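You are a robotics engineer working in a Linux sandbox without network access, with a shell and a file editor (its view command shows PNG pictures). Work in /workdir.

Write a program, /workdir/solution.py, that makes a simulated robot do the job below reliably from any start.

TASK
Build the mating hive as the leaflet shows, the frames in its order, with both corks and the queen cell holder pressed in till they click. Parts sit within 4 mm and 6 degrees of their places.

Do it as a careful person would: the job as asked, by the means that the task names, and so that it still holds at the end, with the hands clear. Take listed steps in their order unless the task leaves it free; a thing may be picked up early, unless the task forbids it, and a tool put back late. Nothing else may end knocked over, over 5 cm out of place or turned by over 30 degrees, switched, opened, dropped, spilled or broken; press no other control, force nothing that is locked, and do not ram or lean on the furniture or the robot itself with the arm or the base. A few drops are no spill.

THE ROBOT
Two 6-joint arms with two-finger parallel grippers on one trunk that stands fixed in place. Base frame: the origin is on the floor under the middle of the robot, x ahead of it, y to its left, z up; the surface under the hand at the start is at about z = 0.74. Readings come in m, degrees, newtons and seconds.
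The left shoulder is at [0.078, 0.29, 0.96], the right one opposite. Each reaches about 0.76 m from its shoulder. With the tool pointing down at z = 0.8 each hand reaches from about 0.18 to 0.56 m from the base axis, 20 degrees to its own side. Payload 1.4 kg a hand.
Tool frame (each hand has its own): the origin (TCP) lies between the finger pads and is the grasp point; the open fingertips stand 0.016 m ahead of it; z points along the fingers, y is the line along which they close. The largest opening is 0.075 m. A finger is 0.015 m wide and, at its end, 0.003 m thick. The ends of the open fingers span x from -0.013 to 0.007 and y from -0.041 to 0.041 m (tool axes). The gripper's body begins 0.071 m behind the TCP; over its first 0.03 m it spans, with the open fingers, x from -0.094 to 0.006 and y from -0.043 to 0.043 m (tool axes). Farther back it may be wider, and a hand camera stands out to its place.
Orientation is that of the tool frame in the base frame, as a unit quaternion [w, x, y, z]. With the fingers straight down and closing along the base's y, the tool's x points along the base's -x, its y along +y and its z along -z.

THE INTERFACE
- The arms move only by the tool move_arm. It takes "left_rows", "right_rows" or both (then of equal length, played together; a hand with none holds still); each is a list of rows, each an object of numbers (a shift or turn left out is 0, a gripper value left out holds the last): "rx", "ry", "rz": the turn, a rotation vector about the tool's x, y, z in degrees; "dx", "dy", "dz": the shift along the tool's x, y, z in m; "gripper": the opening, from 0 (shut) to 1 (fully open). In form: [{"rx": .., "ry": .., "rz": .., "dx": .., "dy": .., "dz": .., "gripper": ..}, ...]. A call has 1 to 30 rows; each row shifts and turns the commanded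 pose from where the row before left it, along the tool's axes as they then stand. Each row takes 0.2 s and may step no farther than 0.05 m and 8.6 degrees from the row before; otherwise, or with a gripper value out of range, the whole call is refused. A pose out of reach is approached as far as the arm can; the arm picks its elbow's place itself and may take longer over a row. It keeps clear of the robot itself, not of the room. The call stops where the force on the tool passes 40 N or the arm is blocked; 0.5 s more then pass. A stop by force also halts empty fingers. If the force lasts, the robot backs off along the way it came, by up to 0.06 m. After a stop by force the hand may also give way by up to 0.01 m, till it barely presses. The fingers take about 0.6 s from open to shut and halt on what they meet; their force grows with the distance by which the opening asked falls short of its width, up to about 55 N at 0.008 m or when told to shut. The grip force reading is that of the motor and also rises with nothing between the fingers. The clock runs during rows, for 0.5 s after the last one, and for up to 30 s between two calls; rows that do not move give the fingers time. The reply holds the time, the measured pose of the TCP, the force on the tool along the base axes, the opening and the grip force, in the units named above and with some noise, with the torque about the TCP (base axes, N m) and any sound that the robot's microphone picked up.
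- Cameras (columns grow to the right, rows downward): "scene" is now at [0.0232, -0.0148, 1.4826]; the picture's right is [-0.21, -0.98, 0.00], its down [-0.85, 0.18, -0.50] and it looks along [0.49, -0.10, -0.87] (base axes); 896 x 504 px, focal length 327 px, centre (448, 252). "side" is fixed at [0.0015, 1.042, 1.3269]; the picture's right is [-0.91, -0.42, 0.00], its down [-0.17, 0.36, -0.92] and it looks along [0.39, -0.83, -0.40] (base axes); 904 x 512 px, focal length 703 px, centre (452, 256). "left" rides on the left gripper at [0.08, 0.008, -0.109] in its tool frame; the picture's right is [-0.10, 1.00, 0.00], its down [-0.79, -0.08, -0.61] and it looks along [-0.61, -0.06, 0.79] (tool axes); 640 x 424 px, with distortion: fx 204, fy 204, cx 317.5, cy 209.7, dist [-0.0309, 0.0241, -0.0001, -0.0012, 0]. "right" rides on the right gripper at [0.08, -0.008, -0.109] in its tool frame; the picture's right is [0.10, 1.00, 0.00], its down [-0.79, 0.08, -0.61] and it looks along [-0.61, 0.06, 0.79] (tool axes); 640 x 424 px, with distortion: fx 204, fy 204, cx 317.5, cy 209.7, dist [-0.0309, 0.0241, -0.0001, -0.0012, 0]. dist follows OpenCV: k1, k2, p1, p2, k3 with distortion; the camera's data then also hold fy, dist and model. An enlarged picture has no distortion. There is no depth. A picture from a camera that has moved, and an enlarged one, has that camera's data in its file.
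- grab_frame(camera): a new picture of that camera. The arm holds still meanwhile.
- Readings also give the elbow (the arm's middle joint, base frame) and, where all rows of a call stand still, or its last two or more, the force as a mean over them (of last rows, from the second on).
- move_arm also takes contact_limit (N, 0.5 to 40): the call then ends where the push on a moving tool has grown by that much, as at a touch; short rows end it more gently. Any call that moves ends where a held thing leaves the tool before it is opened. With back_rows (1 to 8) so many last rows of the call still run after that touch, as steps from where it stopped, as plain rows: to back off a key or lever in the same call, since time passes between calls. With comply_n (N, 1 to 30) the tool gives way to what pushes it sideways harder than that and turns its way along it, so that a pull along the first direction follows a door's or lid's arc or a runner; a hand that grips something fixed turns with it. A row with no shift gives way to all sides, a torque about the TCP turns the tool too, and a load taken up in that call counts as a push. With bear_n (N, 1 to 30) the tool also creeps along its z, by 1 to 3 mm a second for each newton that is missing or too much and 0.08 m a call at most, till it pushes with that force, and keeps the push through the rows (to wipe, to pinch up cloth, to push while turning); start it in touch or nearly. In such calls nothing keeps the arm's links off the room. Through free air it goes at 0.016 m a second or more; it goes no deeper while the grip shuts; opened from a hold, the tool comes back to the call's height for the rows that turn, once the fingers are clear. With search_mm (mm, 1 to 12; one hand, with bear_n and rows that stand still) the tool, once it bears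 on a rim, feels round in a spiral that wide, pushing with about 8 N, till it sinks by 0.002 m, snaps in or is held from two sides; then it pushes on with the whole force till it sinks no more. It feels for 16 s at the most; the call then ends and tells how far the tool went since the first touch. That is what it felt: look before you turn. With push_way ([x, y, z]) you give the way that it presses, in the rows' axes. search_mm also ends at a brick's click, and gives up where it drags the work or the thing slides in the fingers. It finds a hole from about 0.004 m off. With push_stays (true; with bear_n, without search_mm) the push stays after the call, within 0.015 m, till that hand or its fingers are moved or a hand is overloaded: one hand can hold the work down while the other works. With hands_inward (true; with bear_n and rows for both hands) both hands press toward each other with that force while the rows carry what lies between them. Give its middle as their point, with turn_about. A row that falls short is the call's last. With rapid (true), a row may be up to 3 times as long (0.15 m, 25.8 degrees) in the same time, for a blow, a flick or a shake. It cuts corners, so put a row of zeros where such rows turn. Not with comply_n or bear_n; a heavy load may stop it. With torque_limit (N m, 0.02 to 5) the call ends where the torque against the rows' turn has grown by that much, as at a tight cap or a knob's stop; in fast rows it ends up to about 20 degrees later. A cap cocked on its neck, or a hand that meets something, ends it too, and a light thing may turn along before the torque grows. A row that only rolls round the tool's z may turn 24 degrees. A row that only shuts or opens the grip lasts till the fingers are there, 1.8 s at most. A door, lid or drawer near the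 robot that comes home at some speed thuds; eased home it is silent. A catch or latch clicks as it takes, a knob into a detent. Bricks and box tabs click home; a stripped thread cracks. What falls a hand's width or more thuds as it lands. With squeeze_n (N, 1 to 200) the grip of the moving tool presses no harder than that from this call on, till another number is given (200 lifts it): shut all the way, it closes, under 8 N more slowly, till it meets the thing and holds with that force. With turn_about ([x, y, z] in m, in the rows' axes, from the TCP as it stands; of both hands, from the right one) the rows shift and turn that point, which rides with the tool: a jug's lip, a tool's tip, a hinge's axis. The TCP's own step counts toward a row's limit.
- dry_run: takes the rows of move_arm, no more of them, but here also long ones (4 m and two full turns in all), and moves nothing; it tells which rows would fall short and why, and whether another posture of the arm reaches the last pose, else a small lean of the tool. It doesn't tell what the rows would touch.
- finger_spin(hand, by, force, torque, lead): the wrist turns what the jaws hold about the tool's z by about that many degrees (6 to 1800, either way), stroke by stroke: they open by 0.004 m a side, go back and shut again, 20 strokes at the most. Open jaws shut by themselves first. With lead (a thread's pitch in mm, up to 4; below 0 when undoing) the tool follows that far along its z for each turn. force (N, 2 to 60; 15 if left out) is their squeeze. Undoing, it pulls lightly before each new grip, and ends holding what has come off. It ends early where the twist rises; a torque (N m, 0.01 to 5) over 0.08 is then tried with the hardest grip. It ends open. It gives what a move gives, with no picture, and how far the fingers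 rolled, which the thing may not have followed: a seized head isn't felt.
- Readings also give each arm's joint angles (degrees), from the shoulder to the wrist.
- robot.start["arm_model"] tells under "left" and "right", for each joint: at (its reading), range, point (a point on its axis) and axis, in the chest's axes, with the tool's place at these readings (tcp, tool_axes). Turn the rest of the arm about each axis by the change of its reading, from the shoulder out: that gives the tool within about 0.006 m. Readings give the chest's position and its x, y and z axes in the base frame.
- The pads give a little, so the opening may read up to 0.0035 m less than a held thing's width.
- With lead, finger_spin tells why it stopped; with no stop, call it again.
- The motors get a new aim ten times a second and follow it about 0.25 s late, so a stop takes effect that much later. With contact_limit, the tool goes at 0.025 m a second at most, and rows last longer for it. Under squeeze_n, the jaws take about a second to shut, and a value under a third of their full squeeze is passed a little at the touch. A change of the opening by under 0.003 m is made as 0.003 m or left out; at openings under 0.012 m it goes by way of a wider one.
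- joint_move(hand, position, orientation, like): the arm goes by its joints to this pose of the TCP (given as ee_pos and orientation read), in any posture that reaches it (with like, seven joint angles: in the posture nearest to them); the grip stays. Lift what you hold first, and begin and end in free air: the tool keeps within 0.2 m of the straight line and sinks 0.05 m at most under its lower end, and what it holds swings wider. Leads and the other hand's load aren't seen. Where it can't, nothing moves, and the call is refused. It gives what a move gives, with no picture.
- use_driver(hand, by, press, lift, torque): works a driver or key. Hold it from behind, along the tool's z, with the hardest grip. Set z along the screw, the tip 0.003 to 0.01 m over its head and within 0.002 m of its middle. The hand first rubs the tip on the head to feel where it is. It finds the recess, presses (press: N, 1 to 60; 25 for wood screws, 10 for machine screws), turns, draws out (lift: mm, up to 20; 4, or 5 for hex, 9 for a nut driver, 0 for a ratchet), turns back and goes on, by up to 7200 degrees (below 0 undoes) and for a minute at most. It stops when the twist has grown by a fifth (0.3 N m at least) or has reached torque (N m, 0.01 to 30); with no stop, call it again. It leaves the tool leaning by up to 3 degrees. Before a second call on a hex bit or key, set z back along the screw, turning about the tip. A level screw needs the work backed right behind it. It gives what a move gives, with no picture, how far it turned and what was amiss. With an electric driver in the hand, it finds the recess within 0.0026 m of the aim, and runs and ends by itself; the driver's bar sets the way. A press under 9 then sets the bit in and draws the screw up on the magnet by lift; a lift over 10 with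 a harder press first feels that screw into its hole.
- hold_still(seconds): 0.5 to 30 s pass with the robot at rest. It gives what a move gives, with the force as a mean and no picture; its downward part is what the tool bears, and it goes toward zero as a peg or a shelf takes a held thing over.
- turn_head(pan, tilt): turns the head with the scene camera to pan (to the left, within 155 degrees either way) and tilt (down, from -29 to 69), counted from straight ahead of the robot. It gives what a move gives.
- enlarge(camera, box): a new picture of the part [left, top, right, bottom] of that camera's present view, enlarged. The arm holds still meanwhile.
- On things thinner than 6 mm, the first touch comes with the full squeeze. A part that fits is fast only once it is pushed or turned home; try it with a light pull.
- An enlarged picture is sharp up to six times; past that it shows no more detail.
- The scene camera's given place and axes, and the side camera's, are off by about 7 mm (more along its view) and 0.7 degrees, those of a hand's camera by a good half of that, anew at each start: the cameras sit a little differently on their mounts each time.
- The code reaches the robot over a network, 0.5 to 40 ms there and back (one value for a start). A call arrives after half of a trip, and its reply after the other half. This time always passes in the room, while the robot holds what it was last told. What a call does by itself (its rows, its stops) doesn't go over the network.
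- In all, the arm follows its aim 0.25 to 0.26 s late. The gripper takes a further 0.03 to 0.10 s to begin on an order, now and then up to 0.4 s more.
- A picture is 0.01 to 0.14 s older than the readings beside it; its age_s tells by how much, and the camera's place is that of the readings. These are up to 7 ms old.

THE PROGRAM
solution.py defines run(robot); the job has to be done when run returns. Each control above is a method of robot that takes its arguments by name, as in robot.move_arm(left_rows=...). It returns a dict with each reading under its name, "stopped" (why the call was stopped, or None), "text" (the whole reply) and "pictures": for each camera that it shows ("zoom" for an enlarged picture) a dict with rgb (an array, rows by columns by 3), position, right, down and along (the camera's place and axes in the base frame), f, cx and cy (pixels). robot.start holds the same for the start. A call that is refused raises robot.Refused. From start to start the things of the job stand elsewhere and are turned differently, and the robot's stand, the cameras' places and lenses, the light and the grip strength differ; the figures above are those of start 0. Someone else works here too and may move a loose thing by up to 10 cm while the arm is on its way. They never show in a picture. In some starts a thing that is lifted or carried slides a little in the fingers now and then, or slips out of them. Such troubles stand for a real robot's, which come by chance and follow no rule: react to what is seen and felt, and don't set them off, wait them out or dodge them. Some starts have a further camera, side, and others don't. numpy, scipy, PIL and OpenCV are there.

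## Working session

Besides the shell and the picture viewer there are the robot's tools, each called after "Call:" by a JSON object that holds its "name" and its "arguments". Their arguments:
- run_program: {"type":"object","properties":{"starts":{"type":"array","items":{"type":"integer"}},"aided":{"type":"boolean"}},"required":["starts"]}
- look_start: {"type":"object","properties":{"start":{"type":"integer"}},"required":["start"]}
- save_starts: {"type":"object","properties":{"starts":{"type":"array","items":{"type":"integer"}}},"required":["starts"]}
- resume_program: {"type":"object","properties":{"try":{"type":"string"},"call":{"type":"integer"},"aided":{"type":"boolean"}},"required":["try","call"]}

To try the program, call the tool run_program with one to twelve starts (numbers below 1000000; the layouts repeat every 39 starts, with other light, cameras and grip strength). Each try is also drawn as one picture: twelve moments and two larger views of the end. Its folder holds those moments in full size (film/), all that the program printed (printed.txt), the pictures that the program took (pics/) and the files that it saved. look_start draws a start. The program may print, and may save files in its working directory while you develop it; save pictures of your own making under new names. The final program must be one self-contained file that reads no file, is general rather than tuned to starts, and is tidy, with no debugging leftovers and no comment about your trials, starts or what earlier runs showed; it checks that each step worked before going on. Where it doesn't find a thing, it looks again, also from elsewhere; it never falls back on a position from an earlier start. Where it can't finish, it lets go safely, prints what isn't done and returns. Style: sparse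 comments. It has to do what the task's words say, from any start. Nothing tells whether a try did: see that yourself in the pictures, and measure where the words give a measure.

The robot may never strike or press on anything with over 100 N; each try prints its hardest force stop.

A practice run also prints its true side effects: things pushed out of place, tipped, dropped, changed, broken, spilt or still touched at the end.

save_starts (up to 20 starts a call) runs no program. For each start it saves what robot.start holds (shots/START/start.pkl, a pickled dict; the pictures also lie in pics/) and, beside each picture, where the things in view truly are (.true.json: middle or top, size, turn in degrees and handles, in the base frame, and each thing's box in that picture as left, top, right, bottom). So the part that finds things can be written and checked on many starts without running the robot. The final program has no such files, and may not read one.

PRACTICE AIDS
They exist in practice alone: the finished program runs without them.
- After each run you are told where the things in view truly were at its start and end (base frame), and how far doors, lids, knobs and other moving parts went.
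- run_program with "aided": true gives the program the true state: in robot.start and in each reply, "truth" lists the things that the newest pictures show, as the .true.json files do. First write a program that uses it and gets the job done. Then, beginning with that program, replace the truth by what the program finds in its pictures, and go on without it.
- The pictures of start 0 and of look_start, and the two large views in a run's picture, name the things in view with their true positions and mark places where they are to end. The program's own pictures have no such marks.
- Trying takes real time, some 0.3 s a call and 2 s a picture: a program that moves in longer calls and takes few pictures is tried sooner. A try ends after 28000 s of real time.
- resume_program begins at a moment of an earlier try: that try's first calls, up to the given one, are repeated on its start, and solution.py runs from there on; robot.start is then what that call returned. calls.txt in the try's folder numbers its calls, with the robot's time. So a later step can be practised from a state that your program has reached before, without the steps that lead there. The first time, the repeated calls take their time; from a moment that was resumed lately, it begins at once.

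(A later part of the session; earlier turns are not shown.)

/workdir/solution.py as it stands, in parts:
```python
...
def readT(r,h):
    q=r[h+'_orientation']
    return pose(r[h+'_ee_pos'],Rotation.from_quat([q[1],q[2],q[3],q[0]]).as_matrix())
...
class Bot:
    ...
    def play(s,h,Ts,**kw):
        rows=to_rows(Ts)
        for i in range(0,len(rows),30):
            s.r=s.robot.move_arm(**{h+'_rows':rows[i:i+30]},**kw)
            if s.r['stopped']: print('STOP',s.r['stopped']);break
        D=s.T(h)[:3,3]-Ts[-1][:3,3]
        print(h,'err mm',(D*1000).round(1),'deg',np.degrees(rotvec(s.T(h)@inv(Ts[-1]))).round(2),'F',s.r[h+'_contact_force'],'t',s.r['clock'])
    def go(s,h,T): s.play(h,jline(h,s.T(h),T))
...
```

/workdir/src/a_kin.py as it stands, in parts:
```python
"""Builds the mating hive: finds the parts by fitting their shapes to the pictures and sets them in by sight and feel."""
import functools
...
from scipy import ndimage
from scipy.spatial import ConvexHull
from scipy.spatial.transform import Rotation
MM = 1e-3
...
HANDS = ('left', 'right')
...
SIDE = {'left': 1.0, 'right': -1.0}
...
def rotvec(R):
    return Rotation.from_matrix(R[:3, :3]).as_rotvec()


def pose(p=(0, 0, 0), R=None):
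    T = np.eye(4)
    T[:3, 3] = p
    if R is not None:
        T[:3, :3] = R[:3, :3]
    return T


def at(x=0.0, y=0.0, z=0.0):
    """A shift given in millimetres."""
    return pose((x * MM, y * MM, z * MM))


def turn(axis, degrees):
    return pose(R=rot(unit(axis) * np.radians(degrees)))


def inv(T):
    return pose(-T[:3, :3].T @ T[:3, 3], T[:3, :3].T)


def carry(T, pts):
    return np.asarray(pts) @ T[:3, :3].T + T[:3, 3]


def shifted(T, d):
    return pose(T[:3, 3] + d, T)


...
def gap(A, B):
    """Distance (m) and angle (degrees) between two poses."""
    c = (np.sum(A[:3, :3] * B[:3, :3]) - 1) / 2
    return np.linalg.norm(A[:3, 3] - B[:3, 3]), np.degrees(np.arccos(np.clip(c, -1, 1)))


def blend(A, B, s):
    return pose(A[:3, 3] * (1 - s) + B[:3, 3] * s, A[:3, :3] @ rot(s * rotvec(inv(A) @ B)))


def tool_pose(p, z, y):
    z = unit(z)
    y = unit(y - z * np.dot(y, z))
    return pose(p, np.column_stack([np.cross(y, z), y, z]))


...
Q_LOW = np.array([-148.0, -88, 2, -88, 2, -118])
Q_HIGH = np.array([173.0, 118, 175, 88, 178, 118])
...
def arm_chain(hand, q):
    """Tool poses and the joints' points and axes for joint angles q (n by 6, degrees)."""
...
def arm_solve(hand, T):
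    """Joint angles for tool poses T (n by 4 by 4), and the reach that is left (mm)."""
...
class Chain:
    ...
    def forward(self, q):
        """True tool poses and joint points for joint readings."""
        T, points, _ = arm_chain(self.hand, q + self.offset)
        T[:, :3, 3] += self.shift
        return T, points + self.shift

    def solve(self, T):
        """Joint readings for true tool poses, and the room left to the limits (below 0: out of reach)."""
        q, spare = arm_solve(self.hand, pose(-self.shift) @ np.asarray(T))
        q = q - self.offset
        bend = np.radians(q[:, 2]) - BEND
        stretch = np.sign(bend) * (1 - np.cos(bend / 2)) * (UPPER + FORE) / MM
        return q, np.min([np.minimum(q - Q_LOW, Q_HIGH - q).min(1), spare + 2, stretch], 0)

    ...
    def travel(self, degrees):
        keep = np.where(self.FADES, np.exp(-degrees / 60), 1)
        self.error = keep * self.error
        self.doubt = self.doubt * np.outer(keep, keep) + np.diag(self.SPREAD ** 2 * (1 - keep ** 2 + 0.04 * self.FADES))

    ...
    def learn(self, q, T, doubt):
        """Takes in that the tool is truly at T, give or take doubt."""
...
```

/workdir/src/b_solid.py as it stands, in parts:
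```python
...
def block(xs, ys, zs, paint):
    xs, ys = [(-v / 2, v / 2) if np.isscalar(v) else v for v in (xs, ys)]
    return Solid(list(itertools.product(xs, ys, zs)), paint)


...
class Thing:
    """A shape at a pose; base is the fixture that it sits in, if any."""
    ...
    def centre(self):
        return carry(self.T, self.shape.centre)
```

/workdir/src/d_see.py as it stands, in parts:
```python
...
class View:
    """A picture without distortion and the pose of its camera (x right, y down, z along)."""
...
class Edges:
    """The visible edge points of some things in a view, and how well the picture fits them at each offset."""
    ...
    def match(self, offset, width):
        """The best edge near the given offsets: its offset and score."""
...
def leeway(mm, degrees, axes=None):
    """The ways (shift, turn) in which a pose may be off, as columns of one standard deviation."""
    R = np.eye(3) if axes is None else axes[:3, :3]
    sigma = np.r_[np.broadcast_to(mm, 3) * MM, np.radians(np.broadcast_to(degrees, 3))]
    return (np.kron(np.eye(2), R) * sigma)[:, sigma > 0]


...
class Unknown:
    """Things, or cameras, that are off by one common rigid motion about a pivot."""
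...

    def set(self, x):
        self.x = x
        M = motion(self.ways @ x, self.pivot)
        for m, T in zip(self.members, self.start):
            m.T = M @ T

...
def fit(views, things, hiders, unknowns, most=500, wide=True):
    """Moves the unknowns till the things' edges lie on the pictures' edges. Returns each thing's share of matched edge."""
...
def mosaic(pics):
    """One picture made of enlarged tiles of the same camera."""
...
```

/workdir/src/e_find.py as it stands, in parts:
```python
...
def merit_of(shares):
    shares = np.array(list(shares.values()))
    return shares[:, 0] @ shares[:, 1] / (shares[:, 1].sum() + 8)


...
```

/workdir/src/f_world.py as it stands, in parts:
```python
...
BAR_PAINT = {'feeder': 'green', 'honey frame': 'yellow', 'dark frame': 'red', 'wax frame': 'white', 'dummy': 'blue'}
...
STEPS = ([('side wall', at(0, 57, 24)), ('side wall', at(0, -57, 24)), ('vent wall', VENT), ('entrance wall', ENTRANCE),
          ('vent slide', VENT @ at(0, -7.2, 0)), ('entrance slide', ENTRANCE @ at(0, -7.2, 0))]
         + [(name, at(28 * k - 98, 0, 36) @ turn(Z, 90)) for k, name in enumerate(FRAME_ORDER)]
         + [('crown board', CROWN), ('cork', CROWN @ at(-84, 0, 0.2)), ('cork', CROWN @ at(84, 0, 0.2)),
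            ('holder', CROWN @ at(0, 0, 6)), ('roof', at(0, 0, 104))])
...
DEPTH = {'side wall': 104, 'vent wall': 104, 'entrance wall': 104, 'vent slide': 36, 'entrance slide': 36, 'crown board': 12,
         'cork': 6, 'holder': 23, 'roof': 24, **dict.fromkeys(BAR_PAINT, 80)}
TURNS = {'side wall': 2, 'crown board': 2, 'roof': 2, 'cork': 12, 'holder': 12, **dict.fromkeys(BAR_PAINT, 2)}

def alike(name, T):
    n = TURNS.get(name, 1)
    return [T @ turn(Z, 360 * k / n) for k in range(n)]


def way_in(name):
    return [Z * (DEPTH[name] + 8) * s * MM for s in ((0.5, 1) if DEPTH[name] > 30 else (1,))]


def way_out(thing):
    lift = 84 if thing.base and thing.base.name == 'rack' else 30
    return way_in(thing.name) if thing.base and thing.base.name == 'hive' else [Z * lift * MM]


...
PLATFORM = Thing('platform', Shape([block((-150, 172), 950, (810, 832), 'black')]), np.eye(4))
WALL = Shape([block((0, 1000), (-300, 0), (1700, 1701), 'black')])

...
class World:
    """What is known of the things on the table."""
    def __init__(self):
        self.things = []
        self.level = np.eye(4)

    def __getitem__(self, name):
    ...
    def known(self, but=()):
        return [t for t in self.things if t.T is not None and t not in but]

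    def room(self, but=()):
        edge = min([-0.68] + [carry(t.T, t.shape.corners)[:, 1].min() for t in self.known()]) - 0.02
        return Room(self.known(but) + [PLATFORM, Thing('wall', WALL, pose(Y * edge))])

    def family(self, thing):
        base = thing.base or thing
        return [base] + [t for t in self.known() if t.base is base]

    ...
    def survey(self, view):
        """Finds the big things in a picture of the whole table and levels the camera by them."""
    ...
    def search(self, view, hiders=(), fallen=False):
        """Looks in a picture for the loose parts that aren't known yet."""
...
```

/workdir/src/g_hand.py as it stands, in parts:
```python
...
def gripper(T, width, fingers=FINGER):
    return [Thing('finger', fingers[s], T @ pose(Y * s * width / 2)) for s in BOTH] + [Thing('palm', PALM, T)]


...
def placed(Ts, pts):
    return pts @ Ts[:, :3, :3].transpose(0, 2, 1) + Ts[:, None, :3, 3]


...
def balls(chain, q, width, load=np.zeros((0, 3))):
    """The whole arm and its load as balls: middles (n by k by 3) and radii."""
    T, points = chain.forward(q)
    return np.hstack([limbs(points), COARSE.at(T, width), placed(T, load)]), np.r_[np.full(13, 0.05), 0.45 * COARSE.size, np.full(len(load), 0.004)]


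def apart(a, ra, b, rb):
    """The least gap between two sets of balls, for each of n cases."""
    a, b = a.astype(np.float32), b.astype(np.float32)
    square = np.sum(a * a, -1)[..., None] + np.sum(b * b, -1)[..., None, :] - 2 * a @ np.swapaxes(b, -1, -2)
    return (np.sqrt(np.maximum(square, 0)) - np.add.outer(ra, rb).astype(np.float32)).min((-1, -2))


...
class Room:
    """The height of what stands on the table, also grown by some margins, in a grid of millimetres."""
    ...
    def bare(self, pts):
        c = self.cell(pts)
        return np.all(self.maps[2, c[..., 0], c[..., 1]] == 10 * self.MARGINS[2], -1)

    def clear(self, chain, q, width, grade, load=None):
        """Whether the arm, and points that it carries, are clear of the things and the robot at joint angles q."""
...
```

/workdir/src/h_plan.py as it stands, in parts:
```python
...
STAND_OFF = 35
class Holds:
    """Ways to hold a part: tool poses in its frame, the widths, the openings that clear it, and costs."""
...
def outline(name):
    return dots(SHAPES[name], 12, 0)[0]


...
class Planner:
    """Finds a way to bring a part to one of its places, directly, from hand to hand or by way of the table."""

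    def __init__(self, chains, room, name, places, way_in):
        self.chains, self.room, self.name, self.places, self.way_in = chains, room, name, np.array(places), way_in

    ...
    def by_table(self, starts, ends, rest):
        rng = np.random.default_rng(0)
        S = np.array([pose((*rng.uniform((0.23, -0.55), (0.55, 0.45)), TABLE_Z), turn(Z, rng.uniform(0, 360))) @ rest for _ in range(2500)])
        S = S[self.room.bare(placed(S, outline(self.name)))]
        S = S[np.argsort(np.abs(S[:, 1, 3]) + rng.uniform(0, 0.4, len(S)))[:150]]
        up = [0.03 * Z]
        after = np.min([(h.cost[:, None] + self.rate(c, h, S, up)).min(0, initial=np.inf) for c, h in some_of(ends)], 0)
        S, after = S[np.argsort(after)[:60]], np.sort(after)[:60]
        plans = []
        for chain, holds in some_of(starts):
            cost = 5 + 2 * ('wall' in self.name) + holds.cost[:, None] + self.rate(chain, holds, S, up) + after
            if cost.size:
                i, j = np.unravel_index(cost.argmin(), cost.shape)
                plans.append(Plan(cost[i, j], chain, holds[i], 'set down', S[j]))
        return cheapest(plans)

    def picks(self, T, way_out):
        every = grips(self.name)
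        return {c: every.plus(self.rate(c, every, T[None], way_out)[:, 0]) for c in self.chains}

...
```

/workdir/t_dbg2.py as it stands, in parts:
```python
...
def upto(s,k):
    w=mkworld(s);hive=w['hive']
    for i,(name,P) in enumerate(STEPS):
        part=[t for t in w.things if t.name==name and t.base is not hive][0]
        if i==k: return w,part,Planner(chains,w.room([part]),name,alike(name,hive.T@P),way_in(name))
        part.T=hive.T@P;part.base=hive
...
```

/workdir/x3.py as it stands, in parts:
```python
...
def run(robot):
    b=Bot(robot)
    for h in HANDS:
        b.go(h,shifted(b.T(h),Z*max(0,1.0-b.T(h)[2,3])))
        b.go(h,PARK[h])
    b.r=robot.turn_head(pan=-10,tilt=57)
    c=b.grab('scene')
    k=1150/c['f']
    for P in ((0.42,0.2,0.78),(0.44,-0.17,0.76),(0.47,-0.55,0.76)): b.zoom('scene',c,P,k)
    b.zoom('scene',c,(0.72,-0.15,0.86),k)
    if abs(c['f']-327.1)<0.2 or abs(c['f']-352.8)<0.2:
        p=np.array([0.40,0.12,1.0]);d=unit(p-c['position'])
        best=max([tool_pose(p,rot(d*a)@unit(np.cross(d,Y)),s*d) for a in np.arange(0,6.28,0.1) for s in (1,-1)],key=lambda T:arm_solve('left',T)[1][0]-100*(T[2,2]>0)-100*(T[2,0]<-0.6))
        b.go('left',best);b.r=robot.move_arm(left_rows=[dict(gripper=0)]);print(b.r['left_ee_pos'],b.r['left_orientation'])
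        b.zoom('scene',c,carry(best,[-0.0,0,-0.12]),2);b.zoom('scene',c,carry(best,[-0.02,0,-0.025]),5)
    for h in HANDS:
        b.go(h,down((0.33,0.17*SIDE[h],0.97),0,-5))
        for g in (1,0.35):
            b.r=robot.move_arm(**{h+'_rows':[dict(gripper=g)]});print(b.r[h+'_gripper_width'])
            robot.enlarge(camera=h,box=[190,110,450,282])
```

View /workdir/v/m.png

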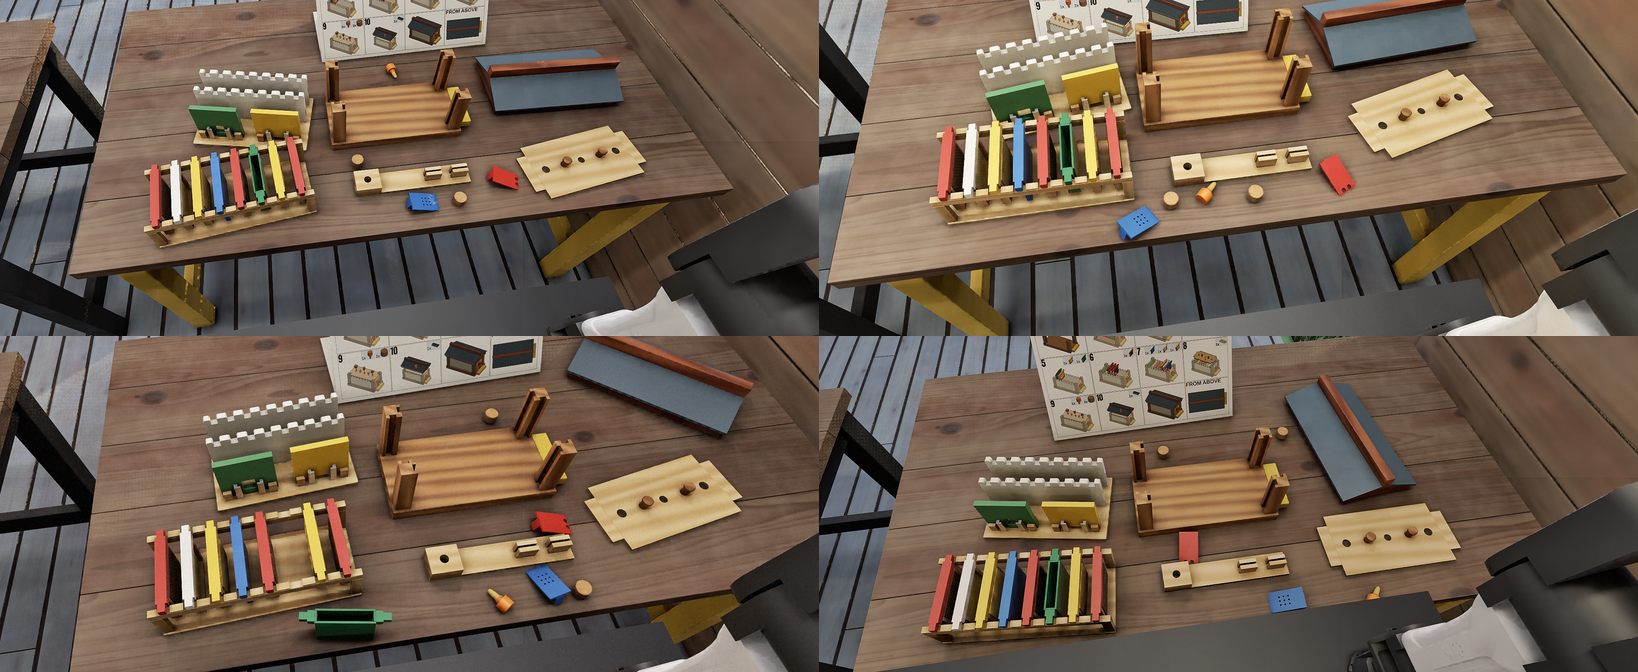

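```bash
cd /workdir && cat > src/i_arm.py <<'EOF'


# ---------------------------------------------------------------- moving an arm

PARKED = np.array([-110.0, 0, 65, 85, 90, 0])
MARKS = np.array([(0, 0, 16), (-95, 0, -50), (95, 0, -130), (-44, 0, -166)]) * MM
STILL = {'dx': 0.0}


class Snag(Exception):
    """A step didn't go as it should."""


def route(chain, room, start, goal, width, load, other):
    """Joint angles to pass through on a clear way, which keeps the more distance the farther it is from its ends."""
    marks = np.vstack([MARKS, load[::max(1, len(load) // 8)]])
    ends = placed(chain.forward(np.array([start, goal]))[0], marks)

    def free(q, ease):
        T = chain.forward(q)[0]
        away = np.linalg.norm(placed(T, marks)[:, None] - ends, axis=-1).max(-1).min(-1) / ease
        grade = np.digitize(away, (0.025, 0.05, 0.09))
        good = room.clear(chain, q, width, grade, load if len(load) else None) & np.all((q > Q_LOW) & (q < Q_HIGH), 1)
        good[good] = apart(*balls(chain, q[good], width, load[::3]), *other) > np.array([-0.02, -0.005, 0.01, 0.03])[grade[good]]
        return good | (away < 0.008)

    def passable(a, b, ease):
        sweep = np.linalg.norm(np.diff(placed(chain.forward(np.linspace(a, b, 5))[0], marks), axis=0), axis=-1).max(1).sum()
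        q = np.linspace(a, b, int(sweep / 0.01) + 2)
        return free(q[::5], ease).all() and free(q, ease).all()

    rng = np.random.default_rng(0)
    for ease in (1, 1, 1.7, 3):
        if passable(start, goal, ease):
            return [start, goal]
        between = start + rng.uniform(-0.8, 1.8, (400, 1)).clip(0, 1) * (goal - start)
        T = chain.forward(between)[0]
        far = rng.uniform(0.02, 0.18, (400, 1))
        T[:, :3, 3] += far * (rng.uniform(0, 1, (400, 1)) * Z - rng.uniform(0, 0.7, (400, 1)) * T[:, :3, 2] + rng.normal(0, 0.25, (400, 3)))
        lifted, spare = chain.solve(T)
        folded = between + far * (rng.normal(0, 50, (400, 6)) - (0, 100, 0, 0, 0, 0))
        nodes = np.vstack([lifted[spare > 3][:120], folded[:120]])
        nodes = np.vstack([start, goal, nodes[free(nodes, ease)]])
        length = np.linalg.norm((nodes[:, None] - nodes) * (1, 1, 0.8, 0.6, 0.5, 0.3), axis=-1) + 4
        tested = set()
        while len(tested) < 500:
            before = dijkstra(length, indices=1, return_predecessors=True)[1]
            path = [0]
            while path[-1] not in (1, -9999):
                path.append(before[path[-1]])
            if path[-1] != 1:
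                break
            for a, b in sorted(zip(path, path[1:]), key=min):
                if (a, b) not in tested and not passable(nodes[a], nodes[b], ease):
                    length[a, b] = length[b, a] = np.inf
                tested |= {(a, b), (b, a)}
                if np.isinf(length[a, b]):
                    break
            else:
                return list(nodes[path])
    raise Snag('no clear way for the %s arm' % chain.hand)


class Arm(Chain):
    """An arm: q is what its joints read, aim what they are told, T where its tool truly is, and load what it holds at G."""

    def __init__(self, robot, hand):
        super().__init__(hand)
        self.robot, self.other = robot, None
        self.q, self.load, self.G = None, None, None
        self.note(robot.start)
        self.aim = self.q
        self.eye = inv(self.T) @ View(robot.start['pictures'][hand]).told

    def note(self, reply):
        read = pose(reply[self.hand + '_ee_pos'], Rotation.from_quat(np.roll(reply[self.hand + '_orientation'], -1)).as_matrix())
        q = arm_solve(self.hand, read)[0][0]
        if self.q is not None and np.linalg.norm(q - self.q) > 0.1:
            self.travel(np.linalg.norm(q - self.q))
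        self.q, self.width, self.force = q, reply[self.hand + '_gripper_width'], np.array(reply[self.hand + '_contact_force'])
        self.update()

    def update(self):
        self.T = self.forward(self.q)[0][0]
        if self.load is not None:
            self.load.T = self.T @ inv(self.G)

    def play(self, qs, extra=(STILL,), **options):
        """Sends the joints through qs, one row each. Returns what the robot said."""
        Ts = arm_chain(self.hand, np.vstack([self.aim, *qs]))[0]
        steps = [inv(a) @ b for a, b in zip(Ts, Ts[1:])]
        rows = [dict(zip(('dx', 'dy', 'dz', 'rx', 'ry', 'rz'), np.r_[D[:3, 3], np.degrees(rotvec(D))].tolist())) for D in steps] + list(extra)
        said = ''
        for some in np.array_split(np.arange(len(rows)), (len(rows) + 29) // 30):
            reply = self.robot.move_arm(**{self.hand + '_rows': [rows[i] for i in some]}, **options)
            said += reply['text']
            self.note(reply)
            self.other.note(reply)
            if reply['stopped']:
                self.aim = self.q
                raise Snag(reply['stopped'])
        self.aim = qs[-1] if len(qs) else self.aim
        return said

    def rows(self, qs, pace):
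        """Thins out a dense path to rows of at most pace metres."""
        qs = np.asarray(qs)
        pts = placed(arm_chain(self.hand, qs)[0], np.vstack([np.eye(3), -np.eye(3)]) * 0.25)
        count = np.r_[0, np.cumsum(np.linalg.norm(np.diff(pts, axis=0), axis=-1).max(1) / pace + 1e-9)]
        ticks = np.linspace(0, count[-1], int(count[-1]) + 2)[1:]
        return list(np.column_stack([np.interp(ticks, count, joint) for joint in qs.T]))

    def shake(self, q, size):
        """Rows of a dying shake, which leaves the joints in the middle of their friction and play."""
        return [q + size * a * np.array([1, -0.7, 0.7, 1, 1, 1.3]) for a in np.repeat([1, -0.75, 0.55, -0.4, 0.27, -0.15, 0], 2)]

    def follow(self, nodes):
        qs = []
        for a, b in zip(nodes, nodes[1:]):
            dense = np.linspace(a, b, 100)
            pts = placed(arm_chain(self.hand, dense)[0], MARKS)
            rest = np.minimum(*[np.linalg.norm(pts - end, axis=-1).max(1) for end in pts[[0, -1]]])
            qs += self.rows(dense, np.minimum(0.01 + 0.3 * rest[1:], 0.033))
        self.play(qs)
        self.aim = self.q

    def line(self, T, pace):
        """Rows for a straight move of the aim to a true pose."""
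        start = self.forward(self.aim)[0][0]
        qs, spare = self.solve([blend(start, T, s) for s in np.linspace(0, 1, 12)])
        if spare[-1] < -4 or np.abs(np.diff(qs, axis=0)).max() > 25:
            raise Snag('out of reach of the %s arm' % self.hand)
        return self.rows(np.vstack([self.aim, qs[1:]]), pace)

    def glide(self, T, pace=0.008, shake=0.0):
        qs = self.line(T, pace)
        self.play(qs + (self.shake(qs[-1], shake) if shake else []))
        if shake:
            self.aim = self.q

    def grip(self, *widths):
        self.play([], [{'gripper': float(np.clip(w / 0.075, 0, 1))} for w in widths] + [STILL])

    def body(self):
        """The gripper and its load, as things that hide others."""
        return gripper(self.T, self.width) + [self.load] * (self.load is not None)

    def carried(self):
        return np.zeros((0, 3)) if self.load is None else carry(inv(self.G), outline(self.load.name))

    def picture(self, pts, least=250):
        """An enlarged picture from the hand's camera that takes in these points."""
        lens = self.robot.start['pictures'][self.hand]
        size = np.array(lens['rgb'].shape[1::-1])
        local = carry(inv(self.T @ self.eye), pts)
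        px = (local[:, :2] / local[:, 2:].clip(0.02) * lens['f'] + (lens['cx'], lens['cy'])).clip(0, size)
        half = size / 2 * np.clip(np.max((np.ptp(px, axis=0) + 40) / size), least / size[0], 0.96)
        middle = ((px.min(0) + px.max(0)) / 2).clip(half, size - half)
        view = View(self.robot.enlarge(camera=self.hand, box=[int(v) for v in (*middle - half, *middle + half)])['pictures']['zoom'])
        view.T = self.T @ self.eye
        return view

    def find_fingers(self):
        """Finds how the camera truly sits, from the outline of the open fingers."""
        view = self.picture(carry(self.T, np.array([(0, 55, 16), (0, -55, 16), (0, 0, -35)]) * MM))
        fingers = gripper(self.T, self.width, FINGER_FACE)[:2]
        if merit_of(fit([view], fingers, [], [Unknown([view], view.T[:3, 3], leeway(3.2, 0.25))])) < 0.7:
            return False
        self.eye = inv(self.T) @ view.T
        return True
EOF
sed -i 's/^from scipy.spatial import ConvexHull/from scipy.sparse.csgraph import dijkstra\nfrom scipy.spatial import ConvexHull/' src/a_kin.py
cat > src/j_job.py <<'EOF'


# ---------------------------------------------------------------- the work

class Builder:
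    def __init__(self, robot):
        self.robot, self.world = robot, World()
        self.arms = [Arm(robot, hand) for hand in HANDS]
        self.arms[0].other, self.arms[1].other = self.arms[::-1]

    # ------------------------------------------------------------ moving and looking

    def go(self, arm, q):
        other = arm.other
        room = self.world.room([arm.load, other.load])
        centres, radii = balls(other, other.q, other.width, other.carried())
        arm.follow([arm.aim] + route(arm, room, arm.q, q, arm.width, arm.carried(), (centres, radii))[1:])

    def reach(self, arm, T):
        q, spare = arm.solve(T)
        if spare[0] < -4:
            raise Snag('out of reach of the %s arm' % arm.hand)
        self.go(arm, q[0])

    def park(self, arm):
        if np.abs(arm.q - PARKED).max() > 5:
            self.go(arm, PARKED)

    def overview(self):
        for arm in self.arms:
            self.park(arm)
        self.robot.turn_head(pan=-8, tilt=57)
        view = mosaic([self.robot.enlarge(camera='scene', box=[left, top, left + 304, top + 171])['pictures']['zoom']
                       for top in (84, 249) for left in (0, 296, 592)])
        view.T = view.told @ self.world.level
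        return view

    def look(self, arm, pts, target=None, slack=(4, 2)):
        """Looks at some points and corrects the arm, its load and the things. Returns how well the target fits."""
        view, world = arm.picture(pts), self.world
        loads = [a.load for a in self.arms if a.load is not None]
        fixed = [t for t in world.known(loads) if t.name != 'leaflet']
        near = [t for t in fixed if np.linalg.norm(t.centre - arm.T[:3, 3]) < t.shape.radius + 0.3 * np.linalg.norm(np.ptp(pts, axis=0)) + 0.25]
        hiders = arm.body() + arm.other.body() + [t for t in world.known() if t.name == 'leaflet']
        own = hiders[:3 + (arm.load is not None)]

        def camera():
            return Unknown([view] + own, arm.T[:3, 3], arm.ways(arm.q))

        eye = camera()
        fit([view], near, hiders, [eye], 200)
        if target is not None:
            kin = world.family(target) if target.base is None else [target]
            rest = [t for t in near + hiders if t not in kin]
            fit([view], kin, rest, [Unknown(kin, target.centre, leeway(slack[0], slack[1]) if target.loose else leeway((slack[0], slack[0], 0), (0, 0, slack[1])))], 500)
        groups = [[t for t in world.family(b) if t in near and (t is not target or b is target)] for b in near if b.base is None]
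        unknowns = [eye] + [Unknown(world.family(g[0]), g[0].centre, g[0].ways()) for g in groups if g]
        if target is not None and target not in [t for g in groups for t in g]:
            for u in unknowns[1:]:
                u.leave(target)
            unknowns.append(Unknown([target], target.centre, leeway(2, 1.5)))
        things = near + [target] * (target is not None and target not in near)
        shares = fit([view], things, [t for t in hiders if t not in things], unknowns, 500, False)
        held = (1, 0)
        if arm.load is not None:
            rest = [t for t in near + hiders if t is not arm.load]
            ways = leeway((3, 0.4, 3), (0.7, 4, 0.7), own[2].T)
            held = fit([view], [arm.load], rest, [Unknown([arm.load], own[2].T[:3, 3], ways)], 700)[arm.load]
            arm.G = inv(arm.load.T) @ own[2].T
        if hasattr(eye, 'doubt'):
            arm.learn(arm.q, own[2].T, eye.doubt)
        arm.update()
        return shares, held

    def calibrate(self, arm):
        self.park(arm.other)
        x, side = self.world['hive'].T[0, 3], SIDE[arm.hand]
        down = turn(Y, 180)
        arm.grip(0.075)
        for k, T in enumerate((pose((0.5 * x + 0.09, 0.2 * side, 1.0), down),
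                               pose((x - 0.12, -0.08 + 0.2 * side, 0.98), turn(Z, -45 * side) @ turn(Y, -15) @ down),
                               pose((x - 0.1, -0.08 + 0.16 * side, 0.97), turn(Z, 10 * side) @ turn(Y, -25) @ down))):
            self.reach(arm, T)
            if k == 0:
                arm.find_fingers()
            self.look(arm, carry(arm.T, [(0.08, 0.3, 0.2), (0.08, -0.3, 0.2), (0, 0, 0.016)]))

    # ------------------------------------------------------------ taking and setting

    def close_on(self, arm, part, hold):
        """Brings the open fingers round a part by sight and shuts them."""
        arm.grip(hold.opening)
        self.reach(arm, part.T @ hold.G @ at(0, 0, -STAND_OFF))
        for back, within in ((STAND_OFF, 4), (STAND_OFF * 0.6, 1.5), (0, 2), (0, 2)):
            if back != STAND_OFF:
                arm.glide(part.T @ hold.G @ at(0, 0, -back), shake=0.5 if back else 0)
            share, n = self.look(arm, self.focus(arm, part, part.T), part)[0][part]
            if share < 0.5 or n < 15:
                raise Snag('the %s is not where it was' % part.name)
            if not back and gap(arm.T, part.T @ hold.G)[0] < within * MM:
                break
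        G = inv(part.T) @ arm.T
        arm.grip(hold.width + 2 * MM, hold.width - 3 * MM, 0, 0)
        if not -5 * MM < arm.width - hold.width < 4 * MM:
            raise Snag('the fingers missed the %s' % part.name)
        return pose(G[:3, 3] + hold.G[:3, 1] * ((hold.G[:3, 3] - G[:3, 3]) @ hold.G[:3, 1]), tool_pose(0 * Z, G[:3, 2] - hold.G[:3, 1] * (G[:3, 2] @ hold.G[:3, 1]), hold.G[:3, 1]))

    @staticmethod
    def focus(arm, part, T):
        corners = np.vstack([carry(S, part.shape.corners) for S in (part.T, T)])
        tips = carry(arm.T, np.array([(0, 40, 16), (0, -40, 16), (20, 0, 50)]) * MM)
        return np.vstack([corners[(corners - arm.T[:3, 3]) @ arm.T[:3, 0] > -0.04], tips])

    def pick(self, arm, part, hold):
        self.park(arm.other)
        way = way_out(part)
        arm.G = self.close_on(arm, part, hold)
        arm.load, arm.hold, part.base = part, hold, None
        arm.glide(shifted(arm.T, way[-1]))
        self.look(arm, self.focus(arm, part, part.T))

    def let_go(self, arm):
        part, hold = arm.load, arm.hold
        arm.glide(arm.T)
        arm.grip(hold.width + 2 * MM, hold.opening)
        arm.load = None
        arm.glide(arm.T @ at(0, 0, -STAND_OFF))
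        return part

    def hand_over(self, arm, plan):
        part, taker = arm.load, plan.taker
        self.reach(arm, plan.S @ arm.G)
        self.look(arm, self.focus(arm, part, part.T))
        taker.G = self.close_on(taker, part, plan.take)
        self.let_go(arm)
        taker.load, taker.hold = part, plan.take
        taker.update()
        self.park(arm)
        self.look(taker, self.focus(taker, part, part.T))

    def set_down(self, arm, S):
        part = arm.load
        self.reach(arm, shifted(S, 0.03 * Z) @ arm.G)
        self.look(arm, self.focus(arm, part, S))
        arm.glide(shifted(S, 0.006 * Z) @ arm.G, shake=0.5)
        self.look(arm, self.focus(arm, part, S))
        arm.glide(shifted(S, -0.004 * Z) @ arm.G, 0.002)
        self.let_go(arm)
        part.T = S
        self.look(arm, self.focus(arm, part, S), part)

    @staticmethod
    def above(part, place):
        """How far the part's highest corner is above where it belongs."""
        return (carry(part.T, part.shape.corners) - carry(place, part.shape.corners))[:, 2].max() / MM

    def insert(self, arm, parent, local):
        part = arm.load
        name, gate = part.name, GATE.get(part.name, DEPTH[part.name])

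        def place(height=0.0, x=0.0, y=0.0):
            return parent.T @ local @ at(x, y, height)

        def see():
            self.look(arm, self.focus(arm, part, place()), parent, (2, 1))

        lean = 1.2 * ('slide' in name)
        self.reach(arm, place(DEPTH[name] + 10, 0, -8 * lean) @ arm.G)
        see()
        if gate < DEPTH[name]:
            arm.glide(place(DEPTH[name] + 6) @ arm.G)
        for attempt in range(6):
            for _ in range(3):
                arm.glide(place(gate + 4, 0, -2 * lean) @ arm.G, shake=0.5)
                see()
                if np.abs(carry(part.T, part.shape.corners) - carry(place(gate + 4, 0, -2 * lean), part.shape.corners))[:, :2].max() < 2 * MM:
                    break
            size = min(2.0 + 0.8 * attempt, 4.5)
            t = np.arange(22 + 6 * attempt)
            path = [place(max(gate + 3 - k, gate - 5), size * np.sin(k * 0.41), lean + size * np.sin(k * np.pi / 3)) @ arm.G for k in t]
            arm.play(list(arm.solve(path + [place(gate - 5, 0, lean) @ arm.G])[0]))
            see()
            if self.above(part, place()) < gate - 1.5:
                break
        else:
            raise Snag('the %s does not go in' % name)
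        for attempt in range(12):
            height = self.above(part, place())
            goal = max(height - 25, -3)
            arm.glide(place(goal) @ arm.G, 0.005)
            if self.above(part, place()) > max(goal, 0) + 5 or goal < 0:
                see()
                if self.above(part, place()) < 2:
                    break
                height = max(self.above(part, place()) - 6, -3)
                arm.play(list(arm.solve([place(height, 2 * np.sin(k * 0.41), 2 * np.sin(k * np.pi / 3)) @ arm.G for k in range(16)])[0]))
        self.let_go(arm)
        part.base = self.world['hive']
        self.look(arm, self.focus(arm, part, place()), part, (1.5, 1))
        return gap(part.T, place())

    def bring(self, part, parent, local):
        for attempt in range(6):
            places = alike(part.name, parent.T @ local)
            planner = Planner(self.arms, self.world.room([part]), part.name, places, way_in(part.name), self.world.top())
            arm = next((a for a in self.arms if a.load is part), None)
            if arm is None:
                plan = planner.plan(planner.picks(part.T, way_out(part)))
            else:
                plan = planner.plan({arm: Holds([arm.G], [arm.hold.width], [arm.hold.opening], [0])})
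            if not np.isfinite(plan.cost):
                raise Snag('no way to handle the %s' % part.name)
            if arm is None:
                self.pick(plan.chain, part, plan.hold)
            elif plan.kind == 'hand over':
                self.hand_over(arm, plan)
            elif plan.kind == 'set down':
                self.set_down(arm, plan.S)
            else:
                return self.insert(arm, parent, inv(parent.T) @ plan.S)

    def begin(self):
        for arm in self.arms:
            arm.glide(shifted(arm.T, Z * max(0, 1.0 - arm.T[2, 3])))
        view = self.overview()
        self.world.survey(view)
        self.world.search(view)
        for arm in self.arms:
            self.calibrate(arm)

    def step(self, name, local):
        world, hive = self.world, self.world['hive']
        part = min((t for t in world.known() if t.name == name and t.base is not hive), key=lambda t: np.linalg.norm(t.centre - carry(hive.T @ local, 0 * Z)))
        parent = world[PARENT.get(name, 'hive')]
        if parent is not hive:
            local = inv(dict(STEPS)[parent.name]) @ local
            if parent.name == 'crown board' and parent.T[:3, 0] @ hive.T[:3, 0] < 0:
                local = turn(Z, 180) @ local
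        self.bring(part, parent, local)

    def build(self):
        self.begin()
        for name, local in STEPS:
            self.step(name, local)


def run(robot):
    Builder(robot).build()
EOF
python3 - <<'EOF'
s=open('/workdir/src/f_world.py').read()
s=s.replace("TURNS = {","GATE = {'holder': 6, **dict.fromkeys(BAR_PAINT, 12)}\nPARENT = {'vent slide': 'vent wall', 'entrance slide': 'entrance wall', 'cork': 'crown board', 'holder': 'crown board'}\nTURNS = {",1)
s=s.replace('''        self.level = np.eye(4)
''','''        self.level, self.table = np.eye(4), np.zeros((0, 2))
''',1)
s=s.replace('''    def family(self''','''    def top(self):
        """The sides of the part of the table that things have been seen to stand on."""
        self.table = np.vstack([self.table] + [carry(t.T, t.shape.corners)[:, :2] for t in self.known() if t.centre[2] < 0.82 and t.sure])
        hull = ConvexHull(self.table)
        self.table = self.table[hull.vertices]
        return hull.equations

    def family(self''',1)
s=s.replace("return Room(self.known(but) + [PLATFORM, Thing('wall', WALL, pose(Y * edge))])","return Room(self.known(but) + [PLATFORM] + [Thing('wall', WALL, pose(Y * edge))])")
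s=s.replace("edge = min([-0.68] +","edge = min([-0.7] +")
s=s.replace("block((0, 1000), (-300, 0), (1700, 1701), 'black')","block((0, 1000), (-300, 0), (1690, 1700), 'black')")
open('/workdir/src/f_world.py','w').write(s)
s=open('/workdir/src/h_plan.py').read()
s=s.replace('''places, way_in):
        self.chains, self.room, self.name, self.places, self.way_in = chains, room, name, np.array(places), way_in''','''places, way_in, top):
        self.chains, self.room, self.name, self.places, self.way_in, self.top = chains, room, name, np.array(places), way_in, top''')
s=s.replace('''        S = S[self.room.bare(placed(S, outline(self.name)))]
''','''        pts = placed(S, outline(self.name))
        S = S[self.room.bare(pts) & np.all(pts[..., :2] @ self.top[:, :2].T + self.top[:, 2] < 0, (1, 2))]
''')
open('/workdir/src/h_plan.py','w').write(s)
s=open('/workdir/src/b_solid.py').read()
s=s.replace('''        return carry(self.T, self.shape.centre)
''','''        return carry(self.T, self.shape.centre)

    @property
    def loose(self):
        return self.name not in ('hive', 'rack', 'stand', 'tray')

    def ways(self):
        return leeway((1.2, 1.2, 0.3), (0.03, 0.03, 0.3)) if not self.loose else leeway((2, 2, 0.7), (0.7, 0.7, 1))
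''')
open('/workdir/src/b_solid.py','w').write(s)
s=open('/workdir/src/d_see.py').read()
s=s.replace('''    def set(self, x):''','''    def leave(self, member):
        kept = [(m, T) for m, T in zip(self.members, self.start) if m is not member]
        self.members, self.start = [m for m, _ in kept], [T for _, T in kept]

    def set(self, x):''')
open('/workdir/src/d_see.py','w').write(s)
EOF
sed -i 's/way_in(name))/way_in(name),w.top())/' t_plan.py t_dbg.py t_dbg2.py
cat > z_debug.py <<'EOF'


# ======== dev only
import pickle, time, os, sys, traceback
from PIL import Image
np.set_printoptions(precision=1, suppress=True, linewidth=200)
LOG = open('log.txt', 'w'); T00 = time.time()
class Spy:
    def __init__(s, robot): s.r = robot; s.n = 0; s.start = robot.start; s.Refused = robot.Refused; s.last = robot.start
    def __getattr__(s, k):
        def f(**kw):
            s.n += 1; r = getattr(s.r, k)(**kw)
            if 'clock' in r and k not in ('enlarge', 'grab_frame'): s.last = r
            if r.get('truth'): s.truth = r['truth']
            if r.get('stopped'): log('STOPPED', r['stopped'])
            t = r.get('text', '')
            for ln in t.split('\n'):
                if any(w in ln.lower() for w in ('sound', 'click', 'thud', 'heard', 'short', 'crack')): log('TEXT', ln[:200])
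            return r
        return f
def log(*a): print('%4d' % SPY.n, *a, file=LOG, flush=True)
def draw(v, things, hiders=(), most=1500):
    im = v.rgb.copy()
    e = Edges(v, things, hiders, 4, most)
    if len(e.uv):
        f, s = e.match(np.zeros(len(e.uv)), 2)
        for (u, w), ok in zip(np.round(e.uv).astype(int), (np.abs(f) < 1.6) & (s > 0.15)):
            im[w:w + 2, u:u + 2] = (0, 255, 255) if ok else (255, 0, 255)
    return im
def d6(A, B):
    D = inv(A) @ B
    return np.r_[D[:3, 3] * 1e3, np.degrees(rotvec(D))]
def w6(A, B): return np.r_[(B - A)[:3, 3] * 1e3, np.degrees(rotvec(B @ inv(A)))]
def wrap(cls, name, before=None, after=None):
    f = getattr(cls, name)
    def g(*a, **k):
        c = before(*a, **k) if before else None
        r = f(*a, **k)
        if after: after(c, r, *a, **k)
        return r
    setattr(cls, name, g)
def _pic(c, r, arm, *a, **k): arm.lastview = r
wrap(Arm, 'picture', after=_pic)
def _b(b, arm, pts, target=None, *a, **k): return arm.T, arm.G, target and target.T, time.process_time()
def _a(c, r, b, arm, pts, target=None, *a, **k):
    sh, held = r
    s = 'look %s f%d arm%s m%.2f' % (arm.hand[0], arm.lastview.f, w6(c[0], arm.T), merit_of(sh) if sh else -1)
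    if target is not None: s += ' | %s %.2f/%d %s' % (target.name, *sh.get(target, (0, 0)), w6(c[2], target.T))
    if arm.load is not None: s += ' | held %.2f/%d %s' % (*held, d6(c[1], arm.G))
    log(s, '%.1fs' % (time.process_time() - c[3]))
    Image.fromarray(draw(arm.lastview, [t for t in b.world.known() if t.name != 'leaflet'], gripper(arm.T, arm.width) + gripper(arm.other.T, arm.other.width))).save('o%04d.jpg' % SPY.n, quality=80)
wrap(Builder, 'look', _b, _a)
def _g(c, r, arm, T, *a, **k): log('  glide', arm.hand[0], 'err', w6(T, arm.T), 'F', arm.force)
wrap(Arm, 'glide', after=_g)
wrap(Arm, 'grip', after=lambda c, r, arm, *w: log('  grip', arm.hand[0], np.array(w) * 1e3, '->%.1f' % (arm.width * 1e3)))
wrap(Builder, 'go', lambda *a: time.process_time(), lambda c, r, b, arm, q: log('  go', arm.hand[0], q.round(0), 'qerr', arm.q - q, '%.1fs' % (time.process_time() - c)))
def _ab(c, r, part, place):
    log('  above %.1f' % r, d6(place, part.T))
_f = Builder.above
def _above(part, place): r = _f(part, place); _ab(None, r, part, place); return r
Builder.above = staticmethod(_above)
def _p(c, p, pl, starts):
    if np.isfinite(p.cost):
        G = p.hold.G; log('PLAN', pl.name, p.chain.hand, p.kind, '%.1f' % p.cost, carry(G, [0, 0, .008]) * 1e3, 'xyz'[np.abs(G[:3, 1]).argmax()], 'z', G[:3, 2], 'S', p.S[:3, 3] * 1e3, '%.1fs' % (time.process_time() - c))
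    else: log('PLAN', pl.name, 'NONE', [len(h) for h in starts.values()])
wrap(Planner, 'plan', lambda *a: time.process_time(), _p)
wrap(Builder, 'insert', after=lambda c, r, *a: log('INSERTED', r))
wrap(Arm, 'find_fingers', lambda arm: arm.eye, lambda c, r, arm: log('fingers', r, d6(c, arm.eye)))
def save(b, tag):
    w = b.world; idx = {id(t): i for i, t in enumerate(w.things)}
    st = dict(things=[{**{k: v for k, v in t.__dict__.items() if k not in ('shape', 'base')}, 'base': idx.get(id(t.base))} for t in w.things],
              world={k: v for k, v in w.__dict__.items() if k != 'things'},
              arms=[{k: a.__dict__[k] for k in ('error', 'doubt', 'eye', 'aim', 'q')} for a in b.arms], lens={h: {**b.robot.start['pictures'][h]} for h in HANDS}, n=SPY.n, tag=tag)
    pickle.dump(st, open('ck_%s.pkl' % tag, 'wb'))
def load(robot, st):
    robot.start = {**robot.start, 'pictures': st['lens']}
    b = Builder(robot); w = b.world
    for d in st['things']:
        t = Thing(d['name'], SHAPES[d['name']]); t.__dict__.update(d); w.things.append(t)
    for t in w.things: t.base = None if t.base is None else w.things[t.base]
    w.__dict__.update(st['world'])
    for a, d in zip(b.arms, st['arms']): a.__dict__.update(d); a.note(robot.start)
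    return b
def run(robot):
    global SPY
    SPY = robot = Spy(robot)
    try:
        if CKPT:
            st = pickle.loads(CKPT); SPY.n = st['n']; b = load(robot, st); first = int(st['tag'])
        else:
            b = Builder(robot); b.begin(); first = 0
        for k, (name, local) in enumerate(STEPS):
            if k < first or k > LAST or k in SKIP: continue
            save(b, '%02d' % k); log('STEP', k, name, 'real %.0fs clock %.0f' % (time.time() - T00, SPY.last['clock']))
            b.step(name, local)
        save(b, '%02d' % (LAST + 1)); log('END real %.0fs' % (time.time() - T00))
    except Exception as e:
        log(traceback.format_exc()); print('FAILED', repr(e)[:200])
EOF
cat > build.py <<'EOF'
"""build.py [final] | [last=N] [skip=a,b] [ck=path] [extra=file]"""
import sys,glob,zlib,base64
a=dict(x.split('=') if '=' in x else (x,1) for x in sys.argv[1:])
s=''.join(open(f).read() for f in sorted(glob.glob('src/[a-x]_*.py')))
if 'final' not in a:
    s+=open('z_debug.py').read()
    s+='\nLAST=%s\nSKIP=[%s]\n'%(a.get('last',99),a.get('skip',''))
    if 'ck' in a:
        import pickle
        st=pickle.load(open(a['ck'],'rb'))
        for h in st['lens']: st['lens'][h]['rgb']=st['lens'][h]['rgb']*0
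        print('resume at call',st['n'])
        s+='import zlib,base64\nCKPT=zlib.decompress(base64.b85decode(%r))\n'%base64.b85encode(zlib.compress(pickle.dumps(st)))
    else: s+='CKPT=None\n'
    if 'extra' in a: s+=open(a['extra']).read()
compile(s,'solution.py','exec')
open('solution.py','w').write(s)
EOF
python3 build.py last=3
```

```text
(no output)
```

Call:
{"name": "run_program", "arguments": {"starts": [3], "aided": true}}

```text
start 3: the program ran to its end; ended at 187 s after 84 calls; force stops 0; side effects: hive side is still touched; picture: runs/010_start3/film.png
truly, at the start (base frame, m): side wall middle [0.465, 0.172, 0.794], turned -99.0 degrees; side wall middle [0.513, 0.165, 0.794], turned -99.0 degrees; entrance wall middle [0.402, 0.119, 0.794], turned -99.0 degrees; entrance slide middle [0.331, -0.093, 0.744], turned 82.0 degrees; vent wall middle [0.422, 0.242, 0.794], turned -99.0 degrees; vent slide middle [0.205, -0.252, 0.744], turned -3.0 degrees; frame feeder middle [0.264, 0.148, 0.792], turned -95.0 degrees; honey frame middle [0.273, 0.256, 0.792], turned -95.0 degrees; dark comb frame middle [0.259, 0.076, 0.792], turned -95.0 degrees; dark comb frame middle [0.279, 0.327, 0.792], turned -95.0 degrees; dark comb frame middle [0.267, 0.184, 0.792], turned -95.0 degrees; honey frame middle [0.262, 0.112, 0.792], turned -95.0 degrees; wax sheet frame middle [0.276, 0.291, 0.792], turned -95.0 degrees; dummy board middle [0.27, 0.22, 0.792], turned -95.0 degrees; crown board middle [0.298, -0.483, 0.753], turned -90.0 degrees; hive roof middle [0.536, -0.485, 0.776], turned -174.0 degrees
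truly, at the end (base frame, m): side wall middle [0.464, 0.17, 0.819], turned -99.0 degrees; side wall middle [0.497, -0.142, 0.81], turned -90.0 degrees; entrance wall middle [0.402, 0.12, 0.794], turned -99.0 degrees; entrance slide middle [0.331, -0.093, 0.744], turned 82.0 degrees; vent wall middle [0.422, 0.242, 0.794], turned -99.0 degrees; vent slide middle [0.205, -0.252, 0.744], turned -3.0 degrees; frame feeder middle [0.264, 0.148, 0.792], turned -95.0 degrees; honey frame middle [0.273, 0.256, 0.792], turned -95.0 degrees; dark comb frame middle [0.259, 0.076, 0.792], turned -95.0 degrees; dark comb frame middle [0.279, 0.327, 0.792], turned -95.0 degrees; dark comb frame middle [0.267, 0.184, 0.792], turned -95.0 degrees; honey frame middle [0.262, 0.112, 0.792], turned -95.0 degrees; wax sheet frame middle [0.276, 0.291, 0.792], turned -95.0 degrees; dummy board middle [0.27, 0.22, 0.792], turned -95.0 degrees; crown board middle [0.298, -0.483, 0.753], turned -90.0 degrees; hive roof middle [0.536, -0.485, 0.776], turned -174.0 degrees
FAILED Snag('no clear way for the right arm')
```

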